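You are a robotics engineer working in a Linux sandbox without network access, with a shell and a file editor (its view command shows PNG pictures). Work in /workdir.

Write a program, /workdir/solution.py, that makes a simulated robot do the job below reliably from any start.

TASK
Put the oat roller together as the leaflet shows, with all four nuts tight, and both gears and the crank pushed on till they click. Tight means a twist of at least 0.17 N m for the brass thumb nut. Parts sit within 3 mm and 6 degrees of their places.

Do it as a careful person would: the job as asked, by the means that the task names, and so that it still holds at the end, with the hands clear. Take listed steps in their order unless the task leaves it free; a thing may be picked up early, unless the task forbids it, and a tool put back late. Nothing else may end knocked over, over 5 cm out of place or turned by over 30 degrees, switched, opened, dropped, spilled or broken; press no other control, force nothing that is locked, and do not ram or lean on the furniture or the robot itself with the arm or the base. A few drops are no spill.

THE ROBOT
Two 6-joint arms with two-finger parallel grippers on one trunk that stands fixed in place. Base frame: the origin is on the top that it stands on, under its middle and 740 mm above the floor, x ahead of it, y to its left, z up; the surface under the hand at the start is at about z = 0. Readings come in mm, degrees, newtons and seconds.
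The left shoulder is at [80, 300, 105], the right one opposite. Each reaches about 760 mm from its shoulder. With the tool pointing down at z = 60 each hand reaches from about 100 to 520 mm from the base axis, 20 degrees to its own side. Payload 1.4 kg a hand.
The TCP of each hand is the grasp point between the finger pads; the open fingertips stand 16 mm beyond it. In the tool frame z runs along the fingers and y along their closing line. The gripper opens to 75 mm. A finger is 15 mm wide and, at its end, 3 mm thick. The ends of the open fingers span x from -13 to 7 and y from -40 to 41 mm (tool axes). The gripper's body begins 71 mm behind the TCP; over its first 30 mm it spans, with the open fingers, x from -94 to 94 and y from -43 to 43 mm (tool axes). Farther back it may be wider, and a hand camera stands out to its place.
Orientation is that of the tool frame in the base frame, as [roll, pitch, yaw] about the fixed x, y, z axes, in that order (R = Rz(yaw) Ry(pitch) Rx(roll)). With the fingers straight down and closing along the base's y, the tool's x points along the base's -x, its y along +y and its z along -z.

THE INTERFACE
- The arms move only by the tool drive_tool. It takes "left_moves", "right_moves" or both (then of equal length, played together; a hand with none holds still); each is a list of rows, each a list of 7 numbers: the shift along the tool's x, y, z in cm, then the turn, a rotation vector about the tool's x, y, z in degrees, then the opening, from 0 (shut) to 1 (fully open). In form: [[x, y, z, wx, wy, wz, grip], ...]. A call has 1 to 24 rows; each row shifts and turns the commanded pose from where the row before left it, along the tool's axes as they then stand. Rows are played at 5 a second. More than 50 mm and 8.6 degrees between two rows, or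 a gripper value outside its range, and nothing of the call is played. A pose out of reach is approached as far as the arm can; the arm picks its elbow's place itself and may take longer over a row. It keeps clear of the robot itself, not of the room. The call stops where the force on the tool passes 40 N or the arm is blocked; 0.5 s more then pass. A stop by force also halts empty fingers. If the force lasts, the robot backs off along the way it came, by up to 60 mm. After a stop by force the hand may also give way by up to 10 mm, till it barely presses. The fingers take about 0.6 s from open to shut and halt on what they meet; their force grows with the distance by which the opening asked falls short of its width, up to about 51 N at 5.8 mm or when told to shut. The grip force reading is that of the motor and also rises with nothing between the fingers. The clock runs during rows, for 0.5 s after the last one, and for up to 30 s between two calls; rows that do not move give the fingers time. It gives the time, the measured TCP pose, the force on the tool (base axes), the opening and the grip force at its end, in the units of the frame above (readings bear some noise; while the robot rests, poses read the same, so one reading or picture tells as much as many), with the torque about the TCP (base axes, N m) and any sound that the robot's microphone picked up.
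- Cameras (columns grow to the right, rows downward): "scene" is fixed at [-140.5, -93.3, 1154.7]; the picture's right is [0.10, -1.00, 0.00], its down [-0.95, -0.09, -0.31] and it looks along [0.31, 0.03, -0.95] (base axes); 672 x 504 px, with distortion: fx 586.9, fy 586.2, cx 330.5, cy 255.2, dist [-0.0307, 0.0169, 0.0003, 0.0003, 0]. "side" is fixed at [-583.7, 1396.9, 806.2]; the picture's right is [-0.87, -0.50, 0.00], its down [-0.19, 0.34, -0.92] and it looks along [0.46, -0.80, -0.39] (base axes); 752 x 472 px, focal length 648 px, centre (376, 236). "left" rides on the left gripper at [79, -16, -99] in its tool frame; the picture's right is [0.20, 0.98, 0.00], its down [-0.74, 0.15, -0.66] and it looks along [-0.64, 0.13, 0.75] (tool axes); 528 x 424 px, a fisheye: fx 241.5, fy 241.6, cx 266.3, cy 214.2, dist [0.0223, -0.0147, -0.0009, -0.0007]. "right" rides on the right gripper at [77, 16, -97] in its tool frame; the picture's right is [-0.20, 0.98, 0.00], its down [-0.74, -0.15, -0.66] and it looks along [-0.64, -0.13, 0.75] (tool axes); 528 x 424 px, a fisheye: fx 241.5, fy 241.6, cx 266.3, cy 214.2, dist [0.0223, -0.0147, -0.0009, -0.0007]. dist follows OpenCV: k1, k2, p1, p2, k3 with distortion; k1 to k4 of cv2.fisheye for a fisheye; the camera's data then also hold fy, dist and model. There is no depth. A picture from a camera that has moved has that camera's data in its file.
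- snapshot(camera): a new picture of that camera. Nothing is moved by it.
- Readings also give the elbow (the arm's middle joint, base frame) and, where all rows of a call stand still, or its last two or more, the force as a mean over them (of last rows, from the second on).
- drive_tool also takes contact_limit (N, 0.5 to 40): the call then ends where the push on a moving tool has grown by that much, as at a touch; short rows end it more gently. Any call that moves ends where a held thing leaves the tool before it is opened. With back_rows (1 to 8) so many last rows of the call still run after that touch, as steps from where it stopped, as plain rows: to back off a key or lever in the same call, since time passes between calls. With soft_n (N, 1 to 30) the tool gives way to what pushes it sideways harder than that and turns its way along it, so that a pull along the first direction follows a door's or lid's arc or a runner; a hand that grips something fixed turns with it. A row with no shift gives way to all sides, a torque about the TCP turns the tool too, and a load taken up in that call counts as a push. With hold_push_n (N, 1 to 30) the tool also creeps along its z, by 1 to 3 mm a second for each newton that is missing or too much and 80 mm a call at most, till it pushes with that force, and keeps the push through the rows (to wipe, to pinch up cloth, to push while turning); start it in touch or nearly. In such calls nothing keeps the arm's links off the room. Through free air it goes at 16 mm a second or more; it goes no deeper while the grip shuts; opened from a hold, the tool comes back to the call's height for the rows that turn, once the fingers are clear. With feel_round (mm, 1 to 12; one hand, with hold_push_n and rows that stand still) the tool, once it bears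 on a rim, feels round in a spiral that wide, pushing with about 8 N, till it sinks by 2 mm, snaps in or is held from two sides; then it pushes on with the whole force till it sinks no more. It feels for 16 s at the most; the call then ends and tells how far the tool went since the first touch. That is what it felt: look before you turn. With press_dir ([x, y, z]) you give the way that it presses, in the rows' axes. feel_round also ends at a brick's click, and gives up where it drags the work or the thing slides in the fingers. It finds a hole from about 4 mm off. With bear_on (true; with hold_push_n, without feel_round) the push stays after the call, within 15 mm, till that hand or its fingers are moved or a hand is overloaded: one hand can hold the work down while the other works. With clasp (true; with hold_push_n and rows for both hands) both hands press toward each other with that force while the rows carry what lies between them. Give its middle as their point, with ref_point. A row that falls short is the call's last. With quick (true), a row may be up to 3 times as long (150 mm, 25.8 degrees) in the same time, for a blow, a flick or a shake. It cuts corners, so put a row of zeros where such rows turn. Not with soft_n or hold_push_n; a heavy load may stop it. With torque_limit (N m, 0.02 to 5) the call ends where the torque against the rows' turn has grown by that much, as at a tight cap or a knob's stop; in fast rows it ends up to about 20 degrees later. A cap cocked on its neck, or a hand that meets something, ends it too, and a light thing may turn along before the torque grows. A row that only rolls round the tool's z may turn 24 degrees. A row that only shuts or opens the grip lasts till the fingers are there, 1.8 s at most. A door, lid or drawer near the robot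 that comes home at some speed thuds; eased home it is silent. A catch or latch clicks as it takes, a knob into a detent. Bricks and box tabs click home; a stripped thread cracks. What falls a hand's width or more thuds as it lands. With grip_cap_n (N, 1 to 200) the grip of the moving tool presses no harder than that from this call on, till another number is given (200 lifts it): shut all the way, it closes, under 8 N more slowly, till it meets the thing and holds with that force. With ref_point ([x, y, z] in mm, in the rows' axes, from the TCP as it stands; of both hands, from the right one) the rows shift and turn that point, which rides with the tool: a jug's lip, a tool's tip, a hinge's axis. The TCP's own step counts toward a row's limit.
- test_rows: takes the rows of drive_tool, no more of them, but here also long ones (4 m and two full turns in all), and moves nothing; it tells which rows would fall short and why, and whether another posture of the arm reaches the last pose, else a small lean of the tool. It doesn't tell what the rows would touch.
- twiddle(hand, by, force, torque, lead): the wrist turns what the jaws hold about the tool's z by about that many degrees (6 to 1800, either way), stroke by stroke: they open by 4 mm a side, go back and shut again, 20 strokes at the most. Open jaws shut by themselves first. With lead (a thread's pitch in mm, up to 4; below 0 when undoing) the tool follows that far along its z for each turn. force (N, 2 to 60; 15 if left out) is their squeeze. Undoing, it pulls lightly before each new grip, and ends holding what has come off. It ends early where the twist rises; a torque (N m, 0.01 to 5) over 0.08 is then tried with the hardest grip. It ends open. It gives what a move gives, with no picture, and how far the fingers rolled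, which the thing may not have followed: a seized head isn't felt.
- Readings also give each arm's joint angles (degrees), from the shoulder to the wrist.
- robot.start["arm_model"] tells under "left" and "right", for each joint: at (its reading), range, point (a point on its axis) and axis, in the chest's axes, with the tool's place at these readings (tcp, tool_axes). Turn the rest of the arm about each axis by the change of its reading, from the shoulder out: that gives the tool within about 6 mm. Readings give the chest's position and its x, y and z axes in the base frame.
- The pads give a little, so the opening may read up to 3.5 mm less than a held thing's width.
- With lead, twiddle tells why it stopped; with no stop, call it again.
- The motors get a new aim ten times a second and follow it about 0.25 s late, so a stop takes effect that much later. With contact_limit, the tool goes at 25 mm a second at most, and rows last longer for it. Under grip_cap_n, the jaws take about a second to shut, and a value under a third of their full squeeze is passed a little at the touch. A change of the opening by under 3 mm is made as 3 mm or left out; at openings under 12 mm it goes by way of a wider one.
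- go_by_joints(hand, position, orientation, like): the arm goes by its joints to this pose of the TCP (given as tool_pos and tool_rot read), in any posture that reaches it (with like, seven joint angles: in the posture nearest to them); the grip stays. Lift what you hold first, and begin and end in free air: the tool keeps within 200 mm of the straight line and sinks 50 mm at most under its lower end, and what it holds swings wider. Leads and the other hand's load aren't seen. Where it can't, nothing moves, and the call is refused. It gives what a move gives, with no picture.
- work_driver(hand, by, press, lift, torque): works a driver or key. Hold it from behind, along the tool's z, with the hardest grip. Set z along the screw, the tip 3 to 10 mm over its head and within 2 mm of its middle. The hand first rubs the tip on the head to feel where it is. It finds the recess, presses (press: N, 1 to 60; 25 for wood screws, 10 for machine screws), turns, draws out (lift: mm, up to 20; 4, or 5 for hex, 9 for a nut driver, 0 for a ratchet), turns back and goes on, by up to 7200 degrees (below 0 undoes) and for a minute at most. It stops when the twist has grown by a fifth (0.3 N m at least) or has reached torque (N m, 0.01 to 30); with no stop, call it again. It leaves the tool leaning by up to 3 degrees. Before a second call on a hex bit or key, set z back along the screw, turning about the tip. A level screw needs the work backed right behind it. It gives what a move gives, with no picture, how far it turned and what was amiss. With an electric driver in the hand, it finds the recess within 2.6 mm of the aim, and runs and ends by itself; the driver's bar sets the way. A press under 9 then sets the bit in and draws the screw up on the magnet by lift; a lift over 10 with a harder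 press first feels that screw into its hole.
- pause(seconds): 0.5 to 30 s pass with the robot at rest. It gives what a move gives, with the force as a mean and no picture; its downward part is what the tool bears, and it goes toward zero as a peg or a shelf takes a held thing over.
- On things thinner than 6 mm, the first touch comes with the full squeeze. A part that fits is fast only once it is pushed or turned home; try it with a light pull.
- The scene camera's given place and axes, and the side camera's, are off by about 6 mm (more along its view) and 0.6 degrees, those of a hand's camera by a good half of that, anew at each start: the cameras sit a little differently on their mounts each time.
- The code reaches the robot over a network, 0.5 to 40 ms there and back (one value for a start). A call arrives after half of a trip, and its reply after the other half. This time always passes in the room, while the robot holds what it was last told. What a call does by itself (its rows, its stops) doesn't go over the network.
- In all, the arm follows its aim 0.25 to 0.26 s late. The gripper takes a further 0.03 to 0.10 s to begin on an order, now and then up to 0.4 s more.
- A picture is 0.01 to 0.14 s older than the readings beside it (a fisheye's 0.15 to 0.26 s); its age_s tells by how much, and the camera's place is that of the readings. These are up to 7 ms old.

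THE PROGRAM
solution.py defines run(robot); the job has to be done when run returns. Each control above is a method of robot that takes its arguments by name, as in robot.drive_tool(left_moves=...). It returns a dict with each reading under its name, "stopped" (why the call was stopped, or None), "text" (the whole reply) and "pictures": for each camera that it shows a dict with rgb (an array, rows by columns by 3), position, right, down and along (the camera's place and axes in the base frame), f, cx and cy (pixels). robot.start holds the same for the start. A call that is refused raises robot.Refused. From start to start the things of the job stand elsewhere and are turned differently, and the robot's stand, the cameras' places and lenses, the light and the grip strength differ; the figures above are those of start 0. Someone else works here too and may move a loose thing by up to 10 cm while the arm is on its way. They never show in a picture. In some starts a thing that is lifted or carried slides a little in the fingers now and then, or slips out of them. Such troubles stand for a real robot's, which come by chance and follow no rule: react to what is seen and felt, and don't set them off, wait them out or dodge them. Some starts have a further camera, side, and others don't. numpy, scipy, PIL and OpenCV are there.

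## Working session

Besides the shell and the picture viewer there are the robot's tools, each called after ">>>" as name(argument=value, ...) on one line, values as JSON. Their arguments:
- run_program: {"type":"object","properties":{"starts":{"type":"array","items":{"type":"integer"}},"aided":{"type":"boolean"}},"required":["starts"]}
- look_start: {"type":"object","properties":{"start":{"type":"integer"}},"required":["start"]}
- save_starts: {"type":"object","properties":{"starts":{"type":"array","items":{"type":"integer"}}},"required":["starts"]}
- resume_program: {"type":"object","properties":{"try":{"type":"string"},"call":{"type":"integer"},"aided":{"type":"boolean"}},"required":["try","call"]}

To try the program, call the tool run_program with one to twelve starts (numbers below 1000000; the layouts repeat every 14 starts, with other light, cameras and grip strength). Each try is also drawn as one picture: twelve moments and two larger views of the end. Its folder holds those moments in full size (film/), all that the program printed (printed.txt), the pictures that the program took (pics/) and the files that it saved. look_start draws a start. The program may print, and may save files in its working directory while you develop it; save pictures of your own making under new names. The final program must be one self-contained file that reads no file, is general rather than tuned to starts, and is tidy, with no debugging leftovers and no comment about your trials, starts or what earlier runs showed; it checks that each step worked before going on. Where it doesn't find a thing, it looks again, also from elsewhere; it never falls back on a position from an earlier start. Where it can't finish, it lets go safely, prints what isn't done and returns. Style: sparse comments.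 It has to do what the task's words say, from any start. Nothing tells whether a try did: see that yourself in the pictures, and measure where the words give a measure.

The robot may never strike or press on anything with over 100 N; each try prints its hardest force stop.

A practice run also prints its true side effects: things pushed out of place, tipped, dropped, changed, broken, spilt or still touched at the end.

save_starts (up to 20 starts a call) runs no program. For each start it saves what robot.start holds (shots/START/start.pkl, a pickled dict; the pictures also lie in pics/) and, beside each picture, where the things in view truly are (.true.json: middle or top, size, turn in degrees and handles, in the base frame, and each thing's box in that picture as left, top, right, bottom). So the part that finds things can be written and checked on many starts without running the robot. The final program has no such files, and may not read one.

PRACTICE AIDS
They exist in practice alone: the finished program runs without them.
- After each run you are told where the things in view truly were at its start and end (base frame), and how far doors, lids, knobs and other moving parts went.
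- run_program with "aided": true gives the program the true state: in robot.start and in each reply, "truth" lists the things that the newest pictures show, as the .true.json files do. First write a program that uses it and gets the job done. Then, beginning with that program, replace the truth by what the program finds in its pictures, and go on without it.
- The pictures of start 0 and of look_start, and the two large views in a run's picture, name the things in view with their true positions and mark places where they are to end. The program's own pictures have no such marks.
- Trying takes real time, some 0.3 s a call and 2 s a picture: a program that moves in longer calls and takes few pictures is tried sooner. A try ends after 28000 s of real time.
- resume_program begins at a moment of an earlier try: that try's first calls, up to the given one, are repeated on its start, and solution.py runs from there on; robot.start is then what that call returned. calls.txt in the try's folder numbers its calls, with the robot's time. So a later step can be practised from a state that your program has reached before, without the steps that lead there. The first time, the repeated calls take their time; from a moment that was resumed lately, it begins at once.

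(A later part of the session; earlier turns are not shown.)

```bash
cd /workdir; cat src/i_a_scout.py; cat src/z_dev.py
```

```text
# ---------------------------------------------------------------- keeping track of things

LOOKOUTS = (((-15, 75, 82, 60, 110), (5, 60, -50)), ((15, 45, 82, 60, 110), (35, -20)), ((-15, 75, 82, 120, -110), (110, 50, -10)))


def flat_axes(thing):
    return pose(thing.pose[:3, :3].T, thing.shape.middle)


class Scout:
    def __init__(self, robot):
        self.robot, self.world = robot, World()
        self.arms = [Arm(robot, self.world, side) for side in ('left', 'right')]
        self.scene = FixedEye(self.world, robot.start['pictures']['scene'])
        self.base, self.table, self.tried, self.reserved = self.world.of('base')[0], None, None, []

    def loose(self, *kinds):
        """The parts that still lie about, of some kinds or of all."""
        return [t for t in self.world.of(*(kinds or SEATS)) if t.parent is None and not t.lost]

    def park(self, arm, avoid=None):
        """Puts an arm up out of the way, and clear of the spheres `avoid`."""
        parked, room = np.abs(arm.target[1:] - PARKED).max() < 2, Room(arm)

        def space(yaw):
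            C, r = arm_balls(arm, np.r_[yaw, PARKED])
            if room.ball_gaps(np.r_[yaw, PARKED][None]).min() < 15:
                return -np.inf
            return 0 if avoid is None else min((cdist(C, avoid[0]) - r[:, None] - avoid[1])[5:].min(), 70)

        yaw = max([arm.target[0]] * int(parked) + [-15, -40, 10, -65, 35, -90], key=space)
        if not parked or yaw != arm.target[0]:
            arm.travel(np.r_[yaw, PARKED])

    def go(self, arm, q, grip=None):
        for other in self.arms:
            if other is not arm:
                self.park(other, arm_balls(arm, q))
        arm.travel(q, grip)

    def shoot(self, eye):
        if eye is self.scene:
            shot = Shot(self.world, eye, self.robot.snapshot(camera='scene')['pictures']['scene'])
            self.world.observe(eye, shot.view)
            scene_log(self, shot)  #D
        else:
            shot = Shot(self.world, eye, eye.picture())
            eye.look(shot.view)
        return shot

    def find(self, things, shots, area, least=0.66):
        for thing in things:
            thing.lost = True
        Chart(self.world, [shot for shot in shots if shot.eye.settled], area).find(things, least)
        log('find', *['%s %s' % (t.kind, '--' if t.lost else '%s %d %.2f' % (np.round(t.pose[:2, 3]), yaw_of(t.pose), t.sure)) for t in things])  #D
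        return not any(thing.lost for thing in things)

    def survey(self):
        shots = [] if self.scene.settled else [Shot(self.world, self.scene, self.robot.start['pictures']['scene'])]
        for arm in self.arms:
            arm.follow([np.r_[arm.q[0], PARKED[:4], arm.q[5]], np.r_[-45, PARKED]], 42)
        shots.append(self.shoot(self.scene))
        self.scene.settled = True
        self.find(self.world.things, shots, EVERYWHERE, 0.88)
        for thing in self.world.known:
            self.world.tie(thing, self.scene)
        self.search(self.world.things, shots)
        corners = [apply(t.pose, t.shape.hull) for t in self.world.things] + [FOOT_PLATES, [(-48, 0, 0)]]
        self.table = ConvexHull(np.vstack(corners)[:, :2]).equations
        for thing in self.world.of(*TWO_WAYS):
            if thing.sure < 0.2:
                self.refind(thing, shots)

    def search(self, things, shots):
        """Looks over the whole table, from more and more places, until these things are found."""
        for posture, yaws in LOOKOUTS:
            for arm, yaw in product(self.arms, yaws):
                q = np.r_[yaw, posture]
                if Room(arm, alone=True).ball_gaps(q[None]).min() > 15:
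                    self.go(arm, q, 75)
                    shots.append(self.shoot(arm))
            if self.find(things, shots, EVERYWHERE):
                return
        raise Trouble('not found: ' + ', '.join(thing.kind for thing in things if thing.lost))

    def vantage(self, spot, distance, shun=None):
        """Brings a hand's camera to where it sees a spot well, from another side than `shun`; returns the arm."""
        views = (rz(np.arange(0, 360, 30.0))[:, None] @ ry(np.arange(12, 70, 14.0)) @ rx(180)).reshape(-1, 4, 4)
        views = (views[:, None] @ rz(np.arange(0, 360, 45.0))).reshape(-1, 4, 4)
        cost = 4 * (1 + views[:, 2, 2]) + (0 if shun is None else 4 * np.maximum(views[:, :3, 2] @ unit(spot - shun) - 0.6, 0))
        found = []
        for arm in self.arms:
            G = shift(*spot) @ views @ shift(z=-distance) @ rx(-15) @ inv(arm.mount)
            Q = arm.joints_for(G, False)[0]
            total, i = Room(arm, alone=True).best(G[:, None], cost + np.abs(Q - arm.q).sum(1) / 300 + 9 * (G[:, 2, 3] < 105), 110, 200)
            if i is not None:
                found.append((total, arm, Q[i]))
        if not found:
            raise Trouble('a place cannot be looked at')
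        _, arm, q = min(found, key=lambda f: f[0])
        self.go(arm, q, 75)
        return arm

    def refind(self, thing, shots=()):
        """Looks for a thing round its last place, and then everywhere."""
        spot, shun, shots = thing.middle, None, list(shots)
        things = [thing, *self.world.of(*ROLLERS)] if thing.kind == 'cradle' else [thing]
        area = spot[:2] - 240, spot[:2] + 240
        if not shots:
            shots.append(self.shoot(self.scene))
            self.find(things, shots, area, 0.8)
        for _ in range(2):
            arm = self.vantage(spot if thing.lost else thing.middle, 300 if thing.lost else 230, shun)
            shun, thing.lost = arm.camera[:3, 3], True
            shots.append(self.shoot(arm))
            if self.find(things, shots, area) and thing.sure > 0.15:
                return
        if thing.lost:
            self.search(things, shots)

    def review(self):
        """Finds anew what is lost, or no longer shows where it was."""
        view, gone = self.shoot(self.scene).view, [t for t in self.world.things if t.lost]
        for thing in self.loose() + [self.base]:
            if thing.match is not None:
                gone += [thing] * (thing.match < min(0.3, thing.shown - 0.2))
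                thing.shown = thing.match
        for thing in gone:
            log('GONE', thing.kind, thing.lost, thing.match, np.round(thing.middle))  #D
            if any(t.parent is thing for t in self.world.things):
                self.world.widen(self.scene, view, thing, [spread((0, 0, k / 3), (k, k, 0)) for k in (6, 15, 40)], flat_axes(thing))
            else:
                self.refind(thing)

    def sight(self, arm, thing):
        arm.look()
        free = thing.kind not in ROUND
        self.world.widen(arm, arm.view, thing, [spread((0, 0, free * k / 1.5), (k, k, 0)) for k in (4, 11)], flat_axes(thing))
        if (thing.match or 0) < 0.38:
            thing.lost = not any(t.parent is thing for t in self.world.things)
            raise Trouble('the %s is not where it was' % thing.kind)


import pickle, time, os, traceback
np.set_printoptions(suppress=True, linewidth=250, precision=2, legacy='1.25')
LOG = None
T0 = time.time()


def log(*a):
    global LOG
    LOG = LOG or open('log.txt', 'w')
    print('%d %.0f' % (Counter.n, time.time() - T0), *a, file=LOG, flush=True)


class Counter:
    n, pics, truth = 0, 0, {}

    def __init__(self, robot):
        self.robot, self.start, self.Refused = robot, robot.start, robot.Refused

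    def __getattr__(self, name):
        def call(**kw):
            r = getattr(self.robot, name)(**kw)
            Counter.n += 1
            Counter.last = {**getattr(Counter, 'last', {}), 'truth': None, **r}
            return r
        return call


def note(self, reply):
    odd = [l for l in reply.get('text', '').split('\n') if l and not l.startswith(('left_', 'right_', 'chest', 'clock', 'picture', 'stops so far')) and 'joints allow' not in l]
    if odd and 'pictures' in reply and not reply['pictures']: log('   !', odd)


def drawn(self, tracks, before):
    log('  look', self.side, 'pic%d' % Counter.n, np.round(gap(before, self.camera), 1), ' '.join('%s%.0f' % (getattr(t.thing, 'kind', 'F')[:3], t.quality * 100) for t in tracks))
    os.makedirs('ov', exist_ok=True)
    im = cv2.resize((255 * (self.view.rgb[..., ::-1] / 255) ** 0.7).astype(np.uint8), None, fx=2, fy=2, interpolation=cv2.INTER_CUBIC)
    for t in tracks:
        for p in t.uv: im[int(np.clip(2 * p[1] + 1, 0, 847)), int(np.clip(2 * p[0] + 1, 0, 1055))] = (0, 255, 0) if t.quality > 0.38 else (0, 0, 255)
    cv2.imwrite('ov/%d.jpg' % Counter.n, im, [1, 92])


Arm.note, Arm.drawn = note, drawn


class Saver(pickle.Pickler):
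    def persistent_id(self, o):
        if isinstance(o, Counter): return 'robot'
        if isinstance(o, View): return 'none'
        if isinstance(o, type) and globals().get(o.__name__) is o and o.__module__ == Job.__module__: return 'class ' + o.__name__
        if isinstance(o, Shape): return 'shape ' + next(k for k in list(COUNT) + list(ROLLERS) if shape_of(k) is o)


class Loader(pickle.Unpickler):
    def persistent_load(self, k):
        return self.robot if k == 'robot' else None if k == 'none' else globals()[k[6:]] if k.startswith('class') else shape_of(k[6:])


def checkpoint(job, name):
    log('CHECKPOINT', name, 'call', Counter.n)
    with open('ck_%s.pkl' % name, 'wb') as f: Saver(f).dump((job, Counter.n))


def restore(path, robot):
    l = Loader(open(path, 'rb')); l.robot = robot
    job, Counter.n = l.load()
    return job


import glob, json


def scene_log(job, shot):
    log('  scene', ' '.join('%s%s' % (t.kind[:3], '--' if t.match is None else '%.0f' % (100 * t.match)) for t in job.world.known if t.kind != 'leaflet'))
    r = Counter.last
    if r.get('truth') and job.table is not None:
        errs = []
        for k, T in true_world(r['truth']):
            if k != 'cradle' and T[2, 3] < 26 and not any(gap(t.pose, T)[0] < 14 for t in job.world.of(k)):
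                if np.abs(apply(inv(job.base.pose), T[:3, 3])[:2]).max() > 90: errs.append('%s %s' % (k, np.round(T[:2, 3])))
        if errs: log('  TRUTH differs', errs)


Chart.tried = lambda *a: None


def show_truth(job, *names):
    r = job.robot.snapshot(camera='scene')
    if not r.get('truth'): return
    B = [T for k, T in true_world(r['truth']) if k == 'base']
    if not B: return log('TRUTH no base')
    B = inv(B[0])
    log('TRUTH base', inv(B)[:2, 3], round(yaw_of(inv(B))), *['%s%s%d' % (KIND[t['name']][:3], np.round(apply(B, t['centre']), 1), wrap(t['yaw'] + yaw_of(B))) for t in r['truth'] if KIND.get(t['name']) in names and np.abs(apply(B, t['centre'])[:2]).max() < 130])
```

```bash
cd /workdir; cat src/h_find.py
```

```text
# ---------------------------------------------------------------- finding things

# Brightness, red over green and green over blue (logarithms, against the table), and how busy the picture is there.
TONES = np.array([
    [(0.0, 0.0, 0.0, 0.14), (0.08, 0.025, 0.047, 0.11)], [(-1.06, -0.05, -0.1, 0.3), (0.39, 0.11, 0.18, 0.2)],
    [(-0.79, -0.15, 0.14, 0.38), (0.37, 0.14, 0.13, 0.1)], [(-0.73, 0.48, 0.28, 0.36), (0.28, 0.24, 0.27, 0.16)],
    [(-0.25, 0.12, 0.42, 0.44), (0.24, 0.08, 0.42, 0.06)], [(-0.01, -0.07, -0.1, 0.39), (0.2, 0.06, 0.11, 0.07)],
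    [(-0.15, -0.05, -0.08, 0.41), (0.23, 0.08, 0.13, 0.07)], [(-0.28, 0.12, 0.23, 0.42), (0.27, 0.08, 0.21, 0.08)]], np.float32)
LEVELS = np.array([0, 12, 21, 38, 58, 79, 130, 200, 263])
CELL = 5
TWO_WAYS = ('base', 'frame', 'cradle', 'box')
EVERYWHERE = ((-300, -1050), (1100, 1050))


class Shot:
    """A picture kept for searching, with the robot masked out."""

    def __init__(self, world, eye, pic):
        self.world, self.eye, self.q, self.view = world, eye, eye.q, View(pic)
        lens, I = self.view.lens, inv(eye.camera)
        rays = lens.rays(np.mgrid[1.5:lens.h:4, 1.5:lens.w:4][::-1].transpose(1, 2, 0))
        balls = [FIXED_BALLS, np.c_[FOOT_PLATES[::3], np.full(len(FOOT_PLATES[::3]), 10)]]
        balls += [np.column_stack(arm_balls(h, h.q, h is not eye)) + [0, 0, 0, 6 if h.settled else 18] for h in world.hands]
        balls = np.vstack(balls)
        C = apply(I, balls[:, :3])
        far = np.linalg.norm(C, axis=1)
        seen = far > balls[:, 3] + (70 if eye in world.hands else 0)
        limit = np.sqrt(far ** 2 - np.minimum(balls[:, 3], far) ** 2)[seen]
        self.robot = np.array([(row @ C[seen].T > limit).any(-1) for row in rays])
        self.view.free = self.full_size(~self.robot)
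        if eye in world.hands:
            M = inv(eye.pose) @ eye.camera
            self.robot |= hand_shape(round(eye.opening)).hides(M[:3, 3], apply(M, 400 * rays.reshape(-1, 3)), 2).reshape(rays.shape[:2])
        self.robot |= rays[..., 2] < 0.47

    def full_size(self, mask):
        return cv2.resize(mask.astype(np.uint8), self.view.rgb.shape[1::-1], interpolation=cv2.INTER_NEAREST)

    def refresh(self):
        """Takes up the latest camera estimate, and masks the things that are known."""
        self.camera = self.eye.camera_at(self.q)
        self.view.free = self.full_size(~self.robot)
        for thing in self.world.known:
            self.cover(thing)

    def cover(self, thing):
        for corners in thing.shape.corners:
            P = corners if len(corners) > 8 else (corners + np.linspace(0, 0.5, 5)[:, None, None, None] * (corners[:, None] - corners))
            P = apply(inv(self.camera) @ thing.pose, P.reshape(-1, 3))
            P = P[unit(P)[:, 2] > 0.2]
            if len(P):
                cv2.fillConvexPoly(self.view.free, cv2.convexHull(np.round(self.view.lens.project(P)).astype(np.int32)), 0)

    def sharpness(self, P):
        """How much the picture can tell about these points (0 to 1), and their pixels."""
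        Pc = apply(inv(self.camera), P)
        uv = self.view.lens.project(Pc)
        fine = np.minimum(1.5 * self.view.lens.fx / np.linalg.norm(Pc, axis=-1), 1) ** 2
        return fine * self.view.inside(Pc, uv), uv

    @cached_property
    def paints(self):
        """How well each pixel agrees with each paint (0 to 1)."""
        corners = np.array([t.middle[:2] for t in self.world.known] + [(-60, 0), (200, 0), (60, 200), (60, -200)])
        table = np.c_[self.world.rng.dirichlet(np.full(len(corners), 0.2), 3000) @ corners, np.zeros(3000)]
        weight, uv = self.sharpness(table)
        tone = np.log(self.view.soft + 6) @ np.array([[0.5, 1, 0], [0.5, -1, 1], [0, 0, -1]], np.float32)
        if np.count_nonzero(weight) < 30:
            return None
        plain = np.median(lookup(tone, uv[weight > 0]), 0)
        tone -= plain
        busy = cv2.GaussianBlur(np.linalg.norm(self.view.field(0), axis=2), (0, 0), 3)
        light, red, yellow = tone.transpose(2, 0, 1)
        bare = np.float32((busy < 0.25) & (light > -0.75) & (yellow > -0.08 - 0.3 * np.minimum(light, 0)) & (red < 0.1 - 0.12 * light))
        local = cv2.GaussianBlur(bare[..., None] * tone, (0, 0), 16) / (cv2.GaussianBlur(bare, (0, 0), 16)[..., None] + 0.03)
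        tone = np.dstack([tone - local, busy])
        odds = np.dstack([np.prod(1 + ((tone - mean) / sd) ** 2 / 5, 2) ** -1.5 / np.sqrt(sd.prod()) for mean, sd in TONES])
        return np.uint8(255 * odds / odds.max(2, keepdims=True))


class Guise:
    """One way in which a kind of thing can lie, with sample points (x, y, level, paint) of how it looks from above."""

    def __init__(self, kind, rest=np.eye(4), stock=()):
        self.shape, self.stock = shape_of(kind, stock), stock
        rest = shift(*-apply(rest, self.shape.middle)[:2]) @ rest
        self.rest = shift(z=max(-apply(rest, self.shape.hull)[:, 2].min(), 0)) @ rest
        P, paint = self.shape.skin
        top = np.random.default_rng(0).permutation(len(P))[:1500]
        top = top[~self.shape.hides(apply(inv(self.rest), (0, 0, 5000)), P[top], -0.4)]
        P, paint = apply(self.rest, P[top]), paint[top]
        level = np.abs(P[:, 2:] - LEVELS).argmin(1)
        near = np.flatnonzero(np.abs(P[:, 2] - LEVELS[level]) < 8)
        shares = np.sqrt(np.bincount(paint[near]))
        near = np.concatenate([near[paint[near] == k][:int(60 * share / shares.sum())] for k, share in enumerate(shares)])
        self.inner, self.level, self.paint = P[near, :2], level[near], paint[near]
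        eye = apply(inv(self.rest), (0, 0, 5000))
        P = self.shape.edges(eye)
        P, D = (x[~self.shape.hides(eye, P)] for x in (apply(self.rest, P), self.shape.along @ self.rest[:3, :3].T))
        level = np.abs(P[:, 2:] - LEVELS).argmin(1)
        near = np.random.default_rng(0).permutation(np.flatnonzero((np.abs(P[:, 2] - LEVELS[level]) < 8) & (np.abs(D[:, 2]) < 0.1)))[:70]
        self.edge, self.edge_level, self.edge_way = P[near, :2], level[near], np.arctan2(D[near, 0], -D[near, 1])
        flat = apply(self.rest, self.shape.hull)[:, :2]
        sides, ways = ConvexHull(flat).equations, unit(rz(np.arange(-30, 330, 30.0))[:, :2, 0] * np.ptp(flat, axis=0))
        reach = ((11 - sides[:, 2]) / np.maximum(ways @ sides[:, :2].T, 1e-6)).min(1)
        self.outer = (ways * reach[:, None]).reshape(4, 3, 2)
        self.outer_level = level[cKDTree(P[:, :2]).query(self.outer)[1]]
        self.radius = np.linalg.norm(flat, axis=1).max()
        upright = self.rest[2, 2] > 0.99
        span = 1 if kind in ROUND and upright else 180 if upright and kind in ('base', 'bar', 'hopper', 'lid') else 360
        self.yaws = np.linspace(0, span, int(span / np.clip(520 / self.radius, 5, 15)) or 1, endpoint=False)


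@lru_cache(None)
def guises(kind):
    if kind == 'cradle':
        return [Guise(kind, stock=stock) for stock in (ROLLERS, ROLLERS[::-1])]
    return [Guise(kind, rx(a)) for a in (90, -90)] if kind == 'crank' else [Guise(kind)]


class Chart:
    """The paints seen at each place and height over a part of the table, pooled over some shots."""

    def __init__(self, world, shots, area):
        self.world = world
        for shot in shots:
            shot.refresh()
        self.shots = [shot for shot in shots if shot.paints is not None]
        self.x, self.y = (np.arange(lo, hi, CELL, np.float32) for lo, hi in zip(*area))
        self.paints = np.zeros((len(LEVELS), len(PAINTS), len(self.x), len(self.y)), np.float32)
        self.edges = np.zeros((len(LEVELS), len(self.x), len(self.y)), np.complex64)
        for paints, edges, z in zip(self.paints, self.edges, LEVELS):
            P = np.dstack([*np.meshgrid(self.x, self.y, indexing='ij'), np.full(edges.shape, z, np.float32)])
            total = np.full(edges.shape, 0.04, np.float32)
            for shot in self.shots:
                weight, uv = map(np.float32, shot.sharpness(P))
                for k in (0, 4):
                    paints[k:k + 4] += cv2.remap(shot.paints[..., k:k + 4], uv, None, cv2.INTER_LINEAR).transpose(2, 0, 1) * weight
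                field = cv2.remap(shot.view.field(1.8), uv, None, cv2.INTER_LINEAR).view(np.complex64)[..., 0]
                across = np.sqrt(field).conj()
                across = sum((across * d).real * k for d, k in zip(np.gradient(uv.view(np.complex64)[..., 0]), (1, 1j)))
                edges += across ** 2 / (np.abs(across) ** 2 + 1e-9) * np.abs(field) * weight
                total += weight
            paints /= 255 * total
            edges /= total

    def mean(self, maps, points, yaw):
        """For each place, the mean of the maps at the points of a thing that lies there."""
        total = np.zeros((len(self.x), len(self.y)), np.float32)
        for image, (i, j) in zip(maps, np.round(points @ rz(yaw)[:2, :2].T / CELL).astype(int)):
            h, w = max(len(self.x) - abs(i), 0), max(len(self.y) - abs(j), 0)
            total[max(-i, 0):, max(-j, 0):][:h, :w] += image[max(i, 0):, max(j, 0):][:h, :w]
        return total / len(points)

    def fits(self, guise):
        """For each yaw and place: how well the thing's paints show with bare table on all four sides, and its edges as well."""
        @lru_cache(30)
        def across(level, sector):
            return np.ascontiguousarray((self.edges[level] * np.complex64(np.exp(-2j * np.pi * sector / 12))).real)

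        P = self.paints
        around = np.maximum(P[:, 0], 0.7 * P[:, -1]) * (1 - 0.7 * P[:, np.bincount(guise.paint).argmax()])
        around += 0.5 * np.maximum(1 - 2 * P.max(1), 0) + 0.05
        around = np.maximum(around, around[0])
        inner = [P[level, paint] for level, paint in zip(guise.level, guise.paint)]
        sides = [([around[level] for level in levels], points) for levels, points in zip(guise.outer_level, guise.outer)]
        colours, scores = np.zeros((2, len(guise.yaws), len(self.x), len(self.y)), np.uint8)
        for k, yaw in enumerate(guise.yaws):
            colour = self.mean(inner, guise.inner, yaw) * np.prod([self.mean(*side, yaw) for side in sides], 0) ** 0.25
            sectors = np.round((guise.edge_way + np.radians(yaw)) * 12 / np.pi).astype(int) % 12
            edges = self.mean(map(across, guise.edge_level, sectors), guise.edge, yaw) + 0.1
            colours[k], scores[k] = np.clip([200 * colour, 400 * colour * edges], 0, 255)
        return colours, scores

    def candidates(self, guise, count, hints):
        """Likely poses, the hinted ones among them, each with its colour score."""
        x, y = self.x[:, None], self.y
        colours, scores = self.fits(guise)
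        if guise.shape is shape_of('leaflet', ()):
            for layer, facing in zip(scores, np.radians(guise.yaws)):
                layer *= x * np.cos(facing) + y * np.sin(facing) > 250
        else:
            scores *= (np.hypot(x - 60, np.abs(y) - 300) < 880) & (x > -250)
        best, found = scores.max(0), []
        for T in hints:
            flat = T @ inv(guise.rest)
            i, j = np.abs(self.x - flat[0, 3]).argmin(), np.abs(self.y - flat[1, 3]).argmin()
            if flat[2, 2] > 0.99:
                found.append((colours[:, max(i - 1, 0):i + 2, max(j - 1, 0):j + 2].max() / 200, T))
        for thing in self.world.known:
            for x, y, z, r in np.c_[apply(thing.pose, thing.shape.balls[:, :3]), thing.shape.balls[:, 3]]:
                cv2.circle(best, (int((y - self.y[0]) / CELL), int((x - self.x[0]) / CELL)), int(r / CELL), 0, -1)
        for _ in range(count):
            i, j = np.unravel_index(best.argmax(), best.shape)
            if best[i, j] < 20:
                break
            cv2.circle(best, (int(j), int(i)), int(guise.radius / CELL) + 1, 0, -1)
            n = int(guise.radius / CELL / 3)
            i, j = max(i - n, 0), max(j - n, 0)
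            near = scores[:, i:i + 2 * n + 1, j:j + 2 * n + 1]
            by_yaw = near.max((1, 2))
            peaks = (by_yaw >= np.roll(by_yaw, 1)) & (by_yaw >= np.roll(by_yaw, -1)) & (by_yaw > 0.75 * by_yaw.max())
            for k in sorted(np.flatnonzero(peaks), key=by_yaw.__getitem__, reverse=True)[:4]:
                a, b = np.unravel_index(near[k].argmax(), near[k].shape)
                found.append((colours[k, i + a, j + b] / 200, shift(self.x[i + a], self.y[j + b]) @ rz(guise.yaws[k]) @ guise.rest))
        return found

    def tracks(self, shape, T, count):
        """A shape's edges in the shots that show it best, each with a weight."""
        worth = np.array([shot.sharpness(apply(T, shape.point[::8]))[0].mean() for shot in self.shots])
        found = [(Track(self.shots[k].view, shape, inv(self.shots[k].camera) @ T, []), worth[k]) for k in np.argsort(-worth)[:count]]
        return [(track, weight) for track, weight in found if len(track.shown) > 15]

    def edge_fit(self, guise, T):
        """Slides and turns a pose onto the edges seen: (score, pose)."""
        score, free = 0.0, np.eye(6)[:, 2:5] * [0.1 * (len(guise.yaws) > 1), *[2.5 + guise.radius / 16] * 2]
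        for scale in (1, 0.4):
            flat, tracks = pose(T[:3, :3].T, guise.shape.middle), self.tracks(guise.shape, T, 4)
            if not tracks:
                return 0.0, T
            parts = [(track.view, *track.slide(90, self.world.rng), weight) for track, weight in tracks]
            score, g = search([(view, uv, angle * weight, J @ adjoint(flat) @ free * scale) for view, uv, angle, J, weight in parts],
                              self.world.rng, 400, 2)
            T = nudge(T @ flat, free * scale @ g) @ inv(flat)
            if score < 0.15:
                break
        return score, T

    def match(self, shape, T, only=None):
        """The share of a shape's edges (or of `only` some) that the shots show just where they belong."""
        slack = adjoint(shift(*shape.middle)) @ np.diag(spread(0.3, 1.2) ** 2) @ adjoint(shift(*shape.middle)).T
        hits, total = 0.0, 0.03
        for track, weight in self.tracks(shape, T, 6):
            track.measure(track.Z, 3)
            change = np.zeros(6)
            for blur in (1.3, 0.9, 0.7, 0.6):
                H, b = track.normal_equations(change, blur)
                change = np.linalg.solve(H + inv(slack), b)
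            share = track.share * (1 if only is None else only[track.shown])
            weight *= min(share.sum() / 12, 1)
            hits, total = hits + weight * np.minimum(track.hit * 1.6, 1) @ share / (share.sum() + 1e-6), total + weight
        return hits / total

    def crowded(self, guise, T):
        P = apply(T, guise.shape.skin[0][::5])
        near = [t for t in self.world.known if np.linalg.norm(t.middle - P.mean(0)) < t.shape.radius + guise.shape.radius]
        return any(np.mean(t.shape.depth(apply(inv(t.pose), P)).min(1) < 0.5) > 0.12 for t in near)

    def take(self, thing, guise, T):
        self.world.put_on_table(thing, T, 2, 2)
        for kind, at in zip(guise.stock, CRADLE_SEATS):
            self.world.put(self.world.of(kind)[0], T @ shift(0, *at), None, spread((0.01, 0.3, 1.5), (3, 2, 0.3)))
        for shot, member in product(self.shots, [thing, *self.world.of(*guise.stock)]):
            shot.cover(member)

    def lead(self, first, second):
        """By how much one (guise, pose) shows better than another, judged by the edges that they do not share."""
        points = [apply(T, guise.shape.edges(apply(inv(T), T[:3, 3] + (0, 0, 900)))) for guise, T in (first, second)]
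        a, b = (self.match(guise.shape, T, cKDTree(others).query(own)[0] > 2.5)
                for (guise, T), own, others in zip((first, second), points, points[::-1]))
        return a - b

    def best_twin(self, kind, guise, T):
        """Of a pose and its look-alikes, the one that shows best, and its lead over the next."""
        about = T @ inv(guise.rest) @ shift(-7 * (kind == 'frame'))
        turned = about @ rz(180) @ inv(about) @ T
        twins = [(guise, T), (guise, turned)]
        if kind != 'base':
            twins[1] = guise, self.edge_fit(guise, turned)[1]
        leads = self.lead(*twins)
        guise, T = twins[int(leads < 0)]
        if guise.stock:
            guise = max(guises(kind), key=lambda g: self.stock_fit(g, T))
        return guise, T, abs(leads)

    def stock_fit(self, guise, T):
        """How much brighter the fluted roller's place is than the black one's."""
        light = {kind: np.zeros(2) for kind in ROLLERS}
        for shot, (kind, at) in product(self.shots, zip(guise.stock, CRADLE_SEATS)):
            weight, uv = shot.sharpness(apply(T @ shift(0, *at), [(x, 0, 8) for x in range(-20, 21, 4)]))
            light[kind] += weight @ np.log(lookup(shot.view.soft, uv).mean(1) + 6), weight.sum() + 1e-6
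        return np.divide(*light['fluted roller']) - np.divide(*light['black roller'])

    def ranked(self, kind, count, hints):
        found = []
        for guise in guises(kind):
            for colour, T in self.candidates(guise, count, hints):
                edges, T = self.edge_fit(guise, T)
                match = self.match(guise.shape, T) if edges > 0.12 else 0
                if match > 0.5:
                    found.append((0.4 * colour + edges + 0.6 * match, guise, T))
                self.tried(kind, colour, edges, match, T)  #D
        return sorted(found, key=lambda f: -f[0])

    def find(self, things, least):
        """Places those of the lost things that show clearly, large ones first."""
        for kind in COUNT:
            wanted = [t for t in things if t.kind == kind and t.lost and not (kind in ROLLERS and self.world.of('cradle')[0].lost)]
            hints = [t.pose for t in wanted if t.pose[:2, 3].any()]
            for score, guise, T in self.ranked(kind, len(wanted) + 4 + 4 * (kind == 'brass gear'), hints) if wanted else []:
                if wanted and score > least and not self.crowded(guise, T):
                    thing = wanted.pop()
                    if kind in TWO_WAYS:
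                        guise, T, thing.sure = self.best_twin(kind, guise, T)
                    self.take(thing, guise, T)
```

```bash
cd /workdir; sed -n '/^class Thing/,$p' src/e_world.py
```

```text
class Thing:
    """A rigid thing; rel is its pose on its parent (a hand, another thing, or the table if None)."""

    def __init__(self, world, kind):
        self.kind, self.shape = kind, shape_of(kind)
        self.at = world.add(np.ones(6))
        self.rel, self.parent = np.eye(4), None
        self.lost, self.match, self.shown, self.sure = True, None, 1.0, 1.0
        self.stood, self.seat, self.turned, self.clicked, self.done = None, None, 0.0, False, False

    @property
    def pose(self):
        return self.rel if self.parent is None else self.parent.pose @ self.rel

    @property
    def middle(self):
        return apply(self.pose, self.shape.middle)

    def jacobian(self, size):
        J = np.zeros((6, size)) if self.parent is None else adjoint(inv(self.rel)) @ self.parent.jacobian(size)
        J[:, self.at] += np.eye(6)
        return J

    def save(self):
        return self.rel

    def correct(self, saved, dx):
        self.rel = nudge(saved, dx[self.at])


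class Track:
    """The edges of one shape that a picture should show."""

    def __init__(self, view, shape, Z, blockers, thing=None):
        self.view, self.thing, self.shape = view, thing, shape
        eye = inv(Z)[:3, 3]
        P = self.shape.edges(eye)
        Pc = apply(Z, P)
        shown = np.flatnonzero(view.inside(Pc, view.lens.project(Pc)))
        for shape, B, swell in [(self.shape, Z, -0.25)] + blockers:
            if len(shown):
                I = inv(B)
                shown = shown[~shape.hides(I[:3, 3], apply(I, Pc[shown]), swell)]
        self.shown = shown
        self.slop = np.zeros(6)
        if len(shown):
            self.lay(Z)

    def lay(self, Z):
        self.Z = Z
        self.P = self.shape.edges(inv(Z)[:3, 3])[self.shown]
        self.uv, self.n, g, length = self.view.trace(apply(Z, self.P), self.shape.along[self.shown] @ Z[:3, :3].T)
        g = g @ Z[:3, :3]
        self.J = np.c_[np.cross(self.P, g), g]
        self.share = np.minimum(length * self.shape.step / 3, 1)

    def measure(self, Z, reach):
        self.lay(Z)
        self.offset, self.strength = self.view.peaks(self.uv, self.n, reach)

    def normal_equations(self, change, blur):
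        offset, w = associate(self.offset, self.strength, self.J @ change, blur)
        self.hit = w * (np.abs(offset - self.J @ change) < 1.0)
        w = w * self.share / (0.3 + 0.4 * blur * blur)
        return self.J.T @ (self.J * w[:, None]), self.J.T @ (w * offset)

    def model_error(self):
        """How far the pose that fits the edges best may be from the true one; toothed rims tell little of their distance."""
        A, sight = adjoint(shift(*self.shape.middle)), np.r_[0, 0, 0, self.shape.middle - inv(self.Z)[:3, 3]]
        toothed = getattr(self.thing, 'kind', None) in ROUND
        return A @ np.diag(spread(0.12, 0.15) ** 2) @ A.T + toothed * 0.03 ** 2 * np.outer(sight, sight)

    @property
    def quality(self):
        return float(np.minimum(self.hit * 1.6, 1) @ self.share / self.share.sum())

    def slide(self, limit, rng):
        """A sample of the edge points: pixels, doubled normal angles, and how the pixels move with the pose."""
        i = rng.permutation(len(self.P))[:limit]
        J = np.stack([self.view.lens.project(apply(nudge(self.Z, e), self.P[i])) - self.uv[i] for e in np.eye(6) * 1e-3], -1)
        n = self.n[i]
        return self.uv[i], np.c_[n[:, 0] ** 2 - n[:, 1] ** 2, 2 * n[:, 0] * n[:, 1]] * self.share[i, None], J * 1e3


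class FingerTrack(Track):
    """The outline of the dark fingers against whatever lies behind them."""

    def __init__(self, view, hand, Z):
        self.view, self.thing, self.shape = view, hand, finger_shape(round(hand.opening, 1))
        self.shown, self.slop = np.arange(len(self.shape.point)), np.zeros(6)
        self.lay(Z)
        eye, d = inv(Z)[:3, 3], unit(self.J[:, 3:])
        a, b = (self.shape.hides(eye, eye + (self.P + k * d - eye) * 3, 0) for k in (0.7, -0.7))
        self.shown = np.flatnonzero((a != b) & (self.uv[:, 1] < 270))
        self.outward = np.where(a, -1, 1)[self.shown, None, None]
        self.lay(Z)

    def measure(self, Z, reach):
        super().measure(Z, reach)
        n, grey = self.n[:, None], self.view.soft.mean(2)
        inner, outer = (lookup(grey, self.uv[:, None] + self.offset[..., None] * n + k * self.outward * n) for k in (-2, 2))
        self.strength = self.strength * (outer > 1.3 * inner)


def root(S):
    values, vectors = np.linalg.eigh(S)
    return vectors * np.sqrt(np.maximum(values, 0))


def search(parts, rng, count=3000, starts=5):
    """Of unit-normal draws g, the one that best lays edge pixels uv + J g on the edges seen: (score, g)."""
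    def score(G, blur):
        total = sum(np.einsum('mni,ni->m', lookup(view.field(blur), uv + (G @ J.reshape(-1, size).T).reshape(len(G), -1, 2)), angle)
                    for view, uv, angle, J in parts)
        return total / weight - 0.003 * np.sum(G * G, 1)

    J = np.concatenate([p[3] for p in parts])
    size, weight = J.shape[2], sum(np.abs(p[2]).sum() for p in parts)
    metric = np.einsum('nij,nik->jk', J, J) / len(J)
    G = rng.normal(size=(count, size)) * 1.3
    G = G[np.argsort(-score(G, 2.5))[:200]]
    found = []
    while len(G) and len(found) < starts:
        g = G[0]
        G = G[np.einsum('mj,jk,mk->m', G - g, metric, G - g) > 9]
        for pixels, blur in ((2.0, 2.5), (1.2, 1.2), (0.8, 1.2), (0.5, 1.2)):
            tries = g + rng.normal(size=(25 * size, size)) @ root(inv(metric / pixels ** 2 + 4 * np.eye(size))).T
            tries[0] = g
            scores = score(tries, blur)
            g = tries[scores.argmax()]
        found.append((scores.max(), g))
    return max(found, key=lambda f: f[0])


class World:
    def __init__(self):
        self.P = np.zeros((0, 0))
        self.hands, self.eyes = [], []
        self.things = [Thing(self, kind) for kind, count in COUNT.items() for _ in range(count)]
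        self.rng = np.random.default_rng(1)

    def add(self, sd):
        start = len(self.P)
        self.P = block_diag(self.P, np.diag(np.square(sd)))
        return slice(start, len(self.P))

    def of(self, *kinds):
        return [t for t in self.things if t.kind in kinds]

    @property
    def known(self):
        return [t for t in self.things if not t.lost]

    def put(self, thing, rel, parent, sd, axes=None):
        """Sets a thing's pose anew; sd is along the axes of the pose `axes` (given in the thing's frame)."""
        thing.rel, thing.parent, thing.lost = rel, parent, False
        self.P[thing.at, :] = self.P[:, thing.at] = 0
        self.loosen(thing, sd, axes)

    def loosen(self, thing, sd, axes=None):
        A = np.eye(6) if axes is None else adjoint(axes)
        self.P[thing.at, thing.at] += A @ np.diag(np.square(sd)) @ A.T

    def hand_over(self, thing, parent):
        """Lets a thing ride on another parent from now on."""
        J, T = thing.jacobian(len(self.P)), thing.pose
        thing.parent, thing.rel = parent, T if parent is None else inv(parent.pose) @ T
        if parent is not None:
            J = J - adjoint(inv(thing.rel)) @ parent.jacobian(len(self.P))
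        self.P[thing.at, :] = J @ self.P
        self.P[:, thing.at] = self.P @ J.T

    def tie(self, thing, eye):
        """Takes in that a thing on the table was placed from one picture, and so shares that camera's error."""
        A, ray = np.zeros((6, 6)), apply(inv(eye.camera), thing.middle)
        for k, error in enumerate(np.eye(6) * 1e-4):
            C = nudge(eye.camera, error)
            way = C[:3, :3] @ ray
            spot = C[:3, 3] + way * (thing.middle[2] - C[2, 3]) / way[2]
            T = shift(*spot) @ rz(yaw_of(C @ inv(eye.camera))) @ shift(*-thing.middle) @ thing.pose
            A[:, k] = twist_of(inv(thing.pose) @ T) * 1e4
        self.P[thing.at, :] += A @ self.P[eye.at, :]
        self.P[:, thing.at] += self.P[:, eye.at] @ A.T

    def keep(self):
        return [(x, x.save()) for x in self.things + self.eyes]

    def pin(self, thing, rel, sd, axes=None):
        """Takes in that a thing must be at rel on its parent, to within sd."""
        A = np.eye(6) if axes is None else adjoint(axes)
        S = self.P[thing.at, thing.at] + A @ np.diag(np.square(sd)) @ A.T
        gain = self.P[:, thing.at] @ inv(S)
        self.correct(self.keep(), gain @ twist_of(inv(thing.rel) @ rel))
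        self.P -= gain @ S @ gain.T

    def put_on_table(self, thing, T, mm, deg):
        deg = 0.01 if thing.kind in ROUND and abs(T[2, 2]) > 0.9 else deg
        self.put(thing, T, None, spread((0.05, 0.05, deg), (mm, mm, 0.08)), pose(T[:3, :3].T, thing.shape.middle))

    def blockers(self, eye, skip):
        I = inv(eye.camera)
        out = [(t.shape, I @ t.pose, 0.6) for t in self.known if t is not skip]
        return out + [(hand_shape(round(h.opening)), I @ h.pose, 0.5 if h is eye else 12) for h in self.hands]

    def tracks(self, view, eye, things):
        I = inv(eye.camera)
        out = []
        for t in things:
            if not t.lost and t.kind != 'leaflet' and np.linalg.norm(apply(I, t.middle)) < eye.sight:
                track = Track(view, t.shape, I @ t.pose, self.blockers(eye, t), t)
                if len(track.shown) > 10 and track.share.sum() > 8:
                    out.append(track)
        return out

    def linearise(self, eye, tracks):
        size, I = len(self.P), inv(eye.camera)
        Jc = eye.camera_jacobian(size)
        Zs = [I @ t.thing.pose for t in tracks]
        return Zs, np.vstack([t.thing.jacobian(size) - adjoint(inv(Z)) @ Jc for t, Z in zip(tracks, Zs)])

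    def solve(self, eye, tracks, state, schedule):
        """Iterated update; state holds the saved estimate and the correction so far."""
        saved, dx = state
        R = block_diag(*[t.model_error() for t in tracks])
        for reach, blur in schedule:
            Zs, A = self.linearise(eye, tracks)
            S = A @ self.P @ A.T + R
            for t, Z in zip(tracks, Zs):
                t.measure(nudge(Z, t.slop), reach)
            y = y0 = A @ dx + np.concatenate([t.slop for t in tracks])
            for _ in range(3):
                H, b = zip(*[t.normal_equations(d, blur) for t, d in zip(tracks, (y - y0).reshape(-1, 6))])
                H = block_diag(*H)
                gain = inv(np.eye(len(S)) + H @ S)
                u = gain @ (np.concatenate(b) + H @ y0)
                y = S @ u
            dx[:] = self.P @ A.T @ u
            for t, slop in zip(tracks, (R @ u).reshape(-1, 6)):
                t.slop = slop
            self.correct(saved, dx)
        B = self.P @ A.T
        return B @ gain @ H @ B.T

    def correct(self, saved, dx):
        for item, value in saved:
            item.correct(value, dx)

    def seek(self, view, eye, tracks, state, P):
        """A coarse search over what the covariance P leaves open; True if that was more than a pixel or two."""
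        A = self.linearise(eye, tracks)[1]
        parts = [t.slide(max(25, 300 // len(tracks)), self.rng) for t in tracks]
        L = root(P)
        J = np.concatenate([p[2] @ a for p, a in zip(parts, np.split(A @ L, len(tracks)))])
        _, sizes, ways = np.linalg.svd(J.reshape(-1, len(L)) / np.sqrt(len(J)), full_matrices=False)
        if sizes[0] < 1.3:
            return False
        ways = ways[:6].T
        _, g = search([(view, np.vstack([p[0] for p in parts]), np.vstack([p[1] for p in parts]), J @ ways)], self.rng)
        state[1][:] += L @ ways @ g
        self.correct(*state)
        return True

    def observe(self, eye, view, things=None, fingers=False):
        """Updates everything from one picture; each thing's match says how well it showed (None: not in view)."""
        things = self.things if things is None else things
        state = self.keep(), np.zeros(len(self.P))
        own = np.zeros(len(self.P), bool)
        for t in self.things:
            own[t.at] = True
        for t in things:
            t.match = None
        tracks = self.tracks(view, eye, things)
        fixed = [t for t in tracks if t.thing.parent is not eye]
        if fixed:
            P = self.P - self.P[:, own] @ np.linalg.solve(self.P[np.ix_(own, own)] + 1e-10 * np.eye(own.sum()), self.P[own])
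            if self.seek(view, eye, fixed, state, P if eye.settled else self.P):
                tracks = self.tracks(view, eye, things)
        sought = False
        for t in tracks:
            at, P = t.thing.at, np.zeros_like(self.P)
            P[at, at] = self.P[at, at]
            if eye.settled or t.thing.parent is eye:
                sought |= self.seek(view, eye, [t], state, P)
        if sought:
            tracks = self.tracks(view, eye, things)
        extra = [FingerTrack(view, eye, inv(eye.camera) @ eye.pose)] if fingers else []
        if not tracks + extra:
            return []
        wide = [(12, 6), (9, 4), (7, 3)] if not eye.settled else []
        self.solve(eye, tracks + extra, state, wide + [(5, 2), (4, 1.3), (3, 0.9)])
        for t in tracks:
            t.thing.match = t.quality
        good = [t for t in tracks if t.quality > 0.38] + [t for t in extra if t.quality > 0.5]
        if good:
            self.P -= self.solve(eye, good, state, [(3, 0.9), (3, 0.7)])
            self.P = (self.P + self.P.T) / 2
        else:
            self.correct(state[0], 0 * state[1])
        return tracks + extra

    def widen(self, eye, view, thing, spreads, axes):
        """Where a thing showed poorly, seeks it farther and farther off in the same picture."""
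        for sd in spreads:
            match, saved, P = thing.match, self.keep(), self.P.copy()
            if match is None or match > 0.62:
                break
            self.loosen(thing, sd, axes)
            self.observe(eye, view, [thing])
            if (thing.match or 0) < max(match + 0.06, 0.47):
                thing.match, self.P = match, P
                self.correct(saved, np.zeros(len(P)))


class FixedEye:
    sight, q = 3000.0, None

    def __init__(self, world, pic):
        self.camera, self.settled = camera_pose(pic), False
        self.at = world.add(spread(0.6, (5, 5, 12)))
        world.eyes.append(self)

    def camera_at(self, q):
        return self.camera

    def camera_jacobian(self, size):
        J = np.zeros((6, size))
        J[:, self.at] = np.eye(6)
        return J

    def save(self):
        return self.camera

    def correct(self, saved, dx):
        self.camera = nudge(saved, dx[self.at])


class ArmModel:
    """Where an arm truly is for given readings: the errors of its mount, its joints and its camera."""
    CAMERA, STAND, ZERO, SAG, GAIN, PLAY = (slice(6 * i, 6 * i + 6) for i in range(6))
    PLAY_SD = np.array([0.05, 0.05, 0.05, 0.1, 0.1, 0.1])
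    MID, USUAL_TORQUES = np.array([0, 10, 100, 60, 90, 0]), np.array([0, 6, 5, 0.3, 0, 0])
    MASSES = ((1, (0, 0, 132), 12), (2, (-50, 0, 120), 10), (3, (-40, 0, 50), 4.5), (4, (0, 0, 30), 4), (5, (14, 0, 71), 6))

    def __init__(self, world, side):
        self.world, self.side, self.chain = world, side, Chain(side)
        self.mount = camera_mount(self.chain.sign)
        self.error = np.zeros(36)
        self.at = world.add(np.r_[spread(0.3, (2, 2, 5)), spread((0.8, 0.8, 0.01), (8, 8, 4)), 1, 1, 1, 3, 3, 3,
                                  0, 0.08, 0.08, 0.5, 0.7, 0.7, np.full(6, 0.3), self.PLAY_SD])
        self.q = self.seen_at = self.MID
        self.opening, self.load, self.looks = 75.0, 0.0, 0
        world.hands.append(self)
        world.eyes.append(self)

    @property
    def settled(self):
        return self.looks > 1

    def torques(self, q):
        F = self.chain.frames(q)
        masses = [(k, apply(F[k], p), w) for k, p, w in self.MASSES + ((5, TCP_FROM_WRIST, self.load),)]
        out = []
        for j, a in enumerate(self.chain.axes(F)):
            m = sum(w * (p - F[j][..., :3, 3]) for k, p, w in masses if k >= j) / 1000
            out.append(m[..., 0] * a[..., 1] - m[..., 1] * a[..., 0])
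        return np.stack(out, -1)

    def stand(self, e):
        foot = shift(*self.chain.foot[:2])
        return nudge(foot, e[self.STAND]) @ inv(foot)

    def joint_error(self, q, e, torques):
        return e[self.ZERO] + e[self.SAG] * torques + e[self.GAIN] * (q - self.MID) / 100 + e[self.PLAY]

    def links(self, q, exact=True):
        torques, stand = self.torques(q) if exact else self.USUAL_TORQUES, self.stand(self.error)
        return [stand @ F for F in self.chain.frames(q + self.joint_error(q, self.error, torques))]

    def tool_at(self, q):
        return self.links(q)[-1] @ shift(*TCP_FROM_WRIST)

    def joints_for(self, T, exact=True):
        """The readings at which the tool is truly at T, and their least margin to a limit."""
        true, margin = self.chain.inverse(inv(self.stand(self.error)) @ T)
        q = true - self.joint_error(true, self.error, 0)
        q = true - self.joint_error(q, self.error, self.torques(q) if exact else self.USUAL_TORQUES)
        inner = np.minimum(q - Q_LOW, Q_HIGH - q).min(-1)
        return q, np.where(true[..., 2] < STRAIGHT + 0.01, margin, np.minimum(inner, np.minimum(q[..., 2], true[..., 2]) - STRAIGHT - 8))

    @property
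    def pose(self):
        key = self.q.tobytes() + self.error.tobytes() + bytes([int(10 * self.load)])
        if self.__dict__.get('key') != key:
            self.key, self.tool, self.slopes = key, self.tool_at(self.q), None
        return self.tool

    @property
    def camera(self):
        return self.pose @ nudge(self.mount, self.error[self.CAMERA])

    def camera_at(self, q):
        return self.tool_at(q) @ nudge(self.mount, self.error[self.CAMERA])

    @property
    def sight(self):
        return max(520.0, 1.7 * self.camera[2, 3])

    def jacobian(self, size):
        I = inv(self.pose)
        if self.slopes is None:
            torques = self.torques(self.q)
            true, stand = self.q + self.joint_error(self.q, self.error, torques), self.stand(self.error)
            D = I @ stand @ self.chain.forward(true + 1e-3 * np.eye(6))
            J = np.stack([D[:, 2, 1], D[:, 0, 2], D[:, 1, 0], *D[:, :3, 3].T]) * 1e3
            foot = adjoint(I @ stand @ shift(*self.chain.foot[:2]))
            self.slopes = np.hstack([np.zeros((6, 6)), foot, J, J * torques, J * (self.q - self.MID) / 100, J])
        out = np.zeros((6, size))
        out[:, self.at] = self.slopes
        return out

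    def camera_jacobian(self, size):
        J = adjoint(inv(self.camera) @ self.pose) @ self.jacobian(size)
        J[:, self.at.start:self.at.start + 6] += np.eye(6)
        return J

    def forget_play(self, keep):
        at, P = slice(self.at.stop - 6, self.at.stop), self.world.P
        self.error[self.PLAY] *= keep
        P[at, :] *= keep
        P[:, at] *= keep
        P[at, at] += np.diag(self.PLAY_SD ** 2 * (1 - keep * keep))

    def save(self):
        return self.error.copy()

    def correct(self, saved, dx):
        self.error = saved + dx[self.at]
```

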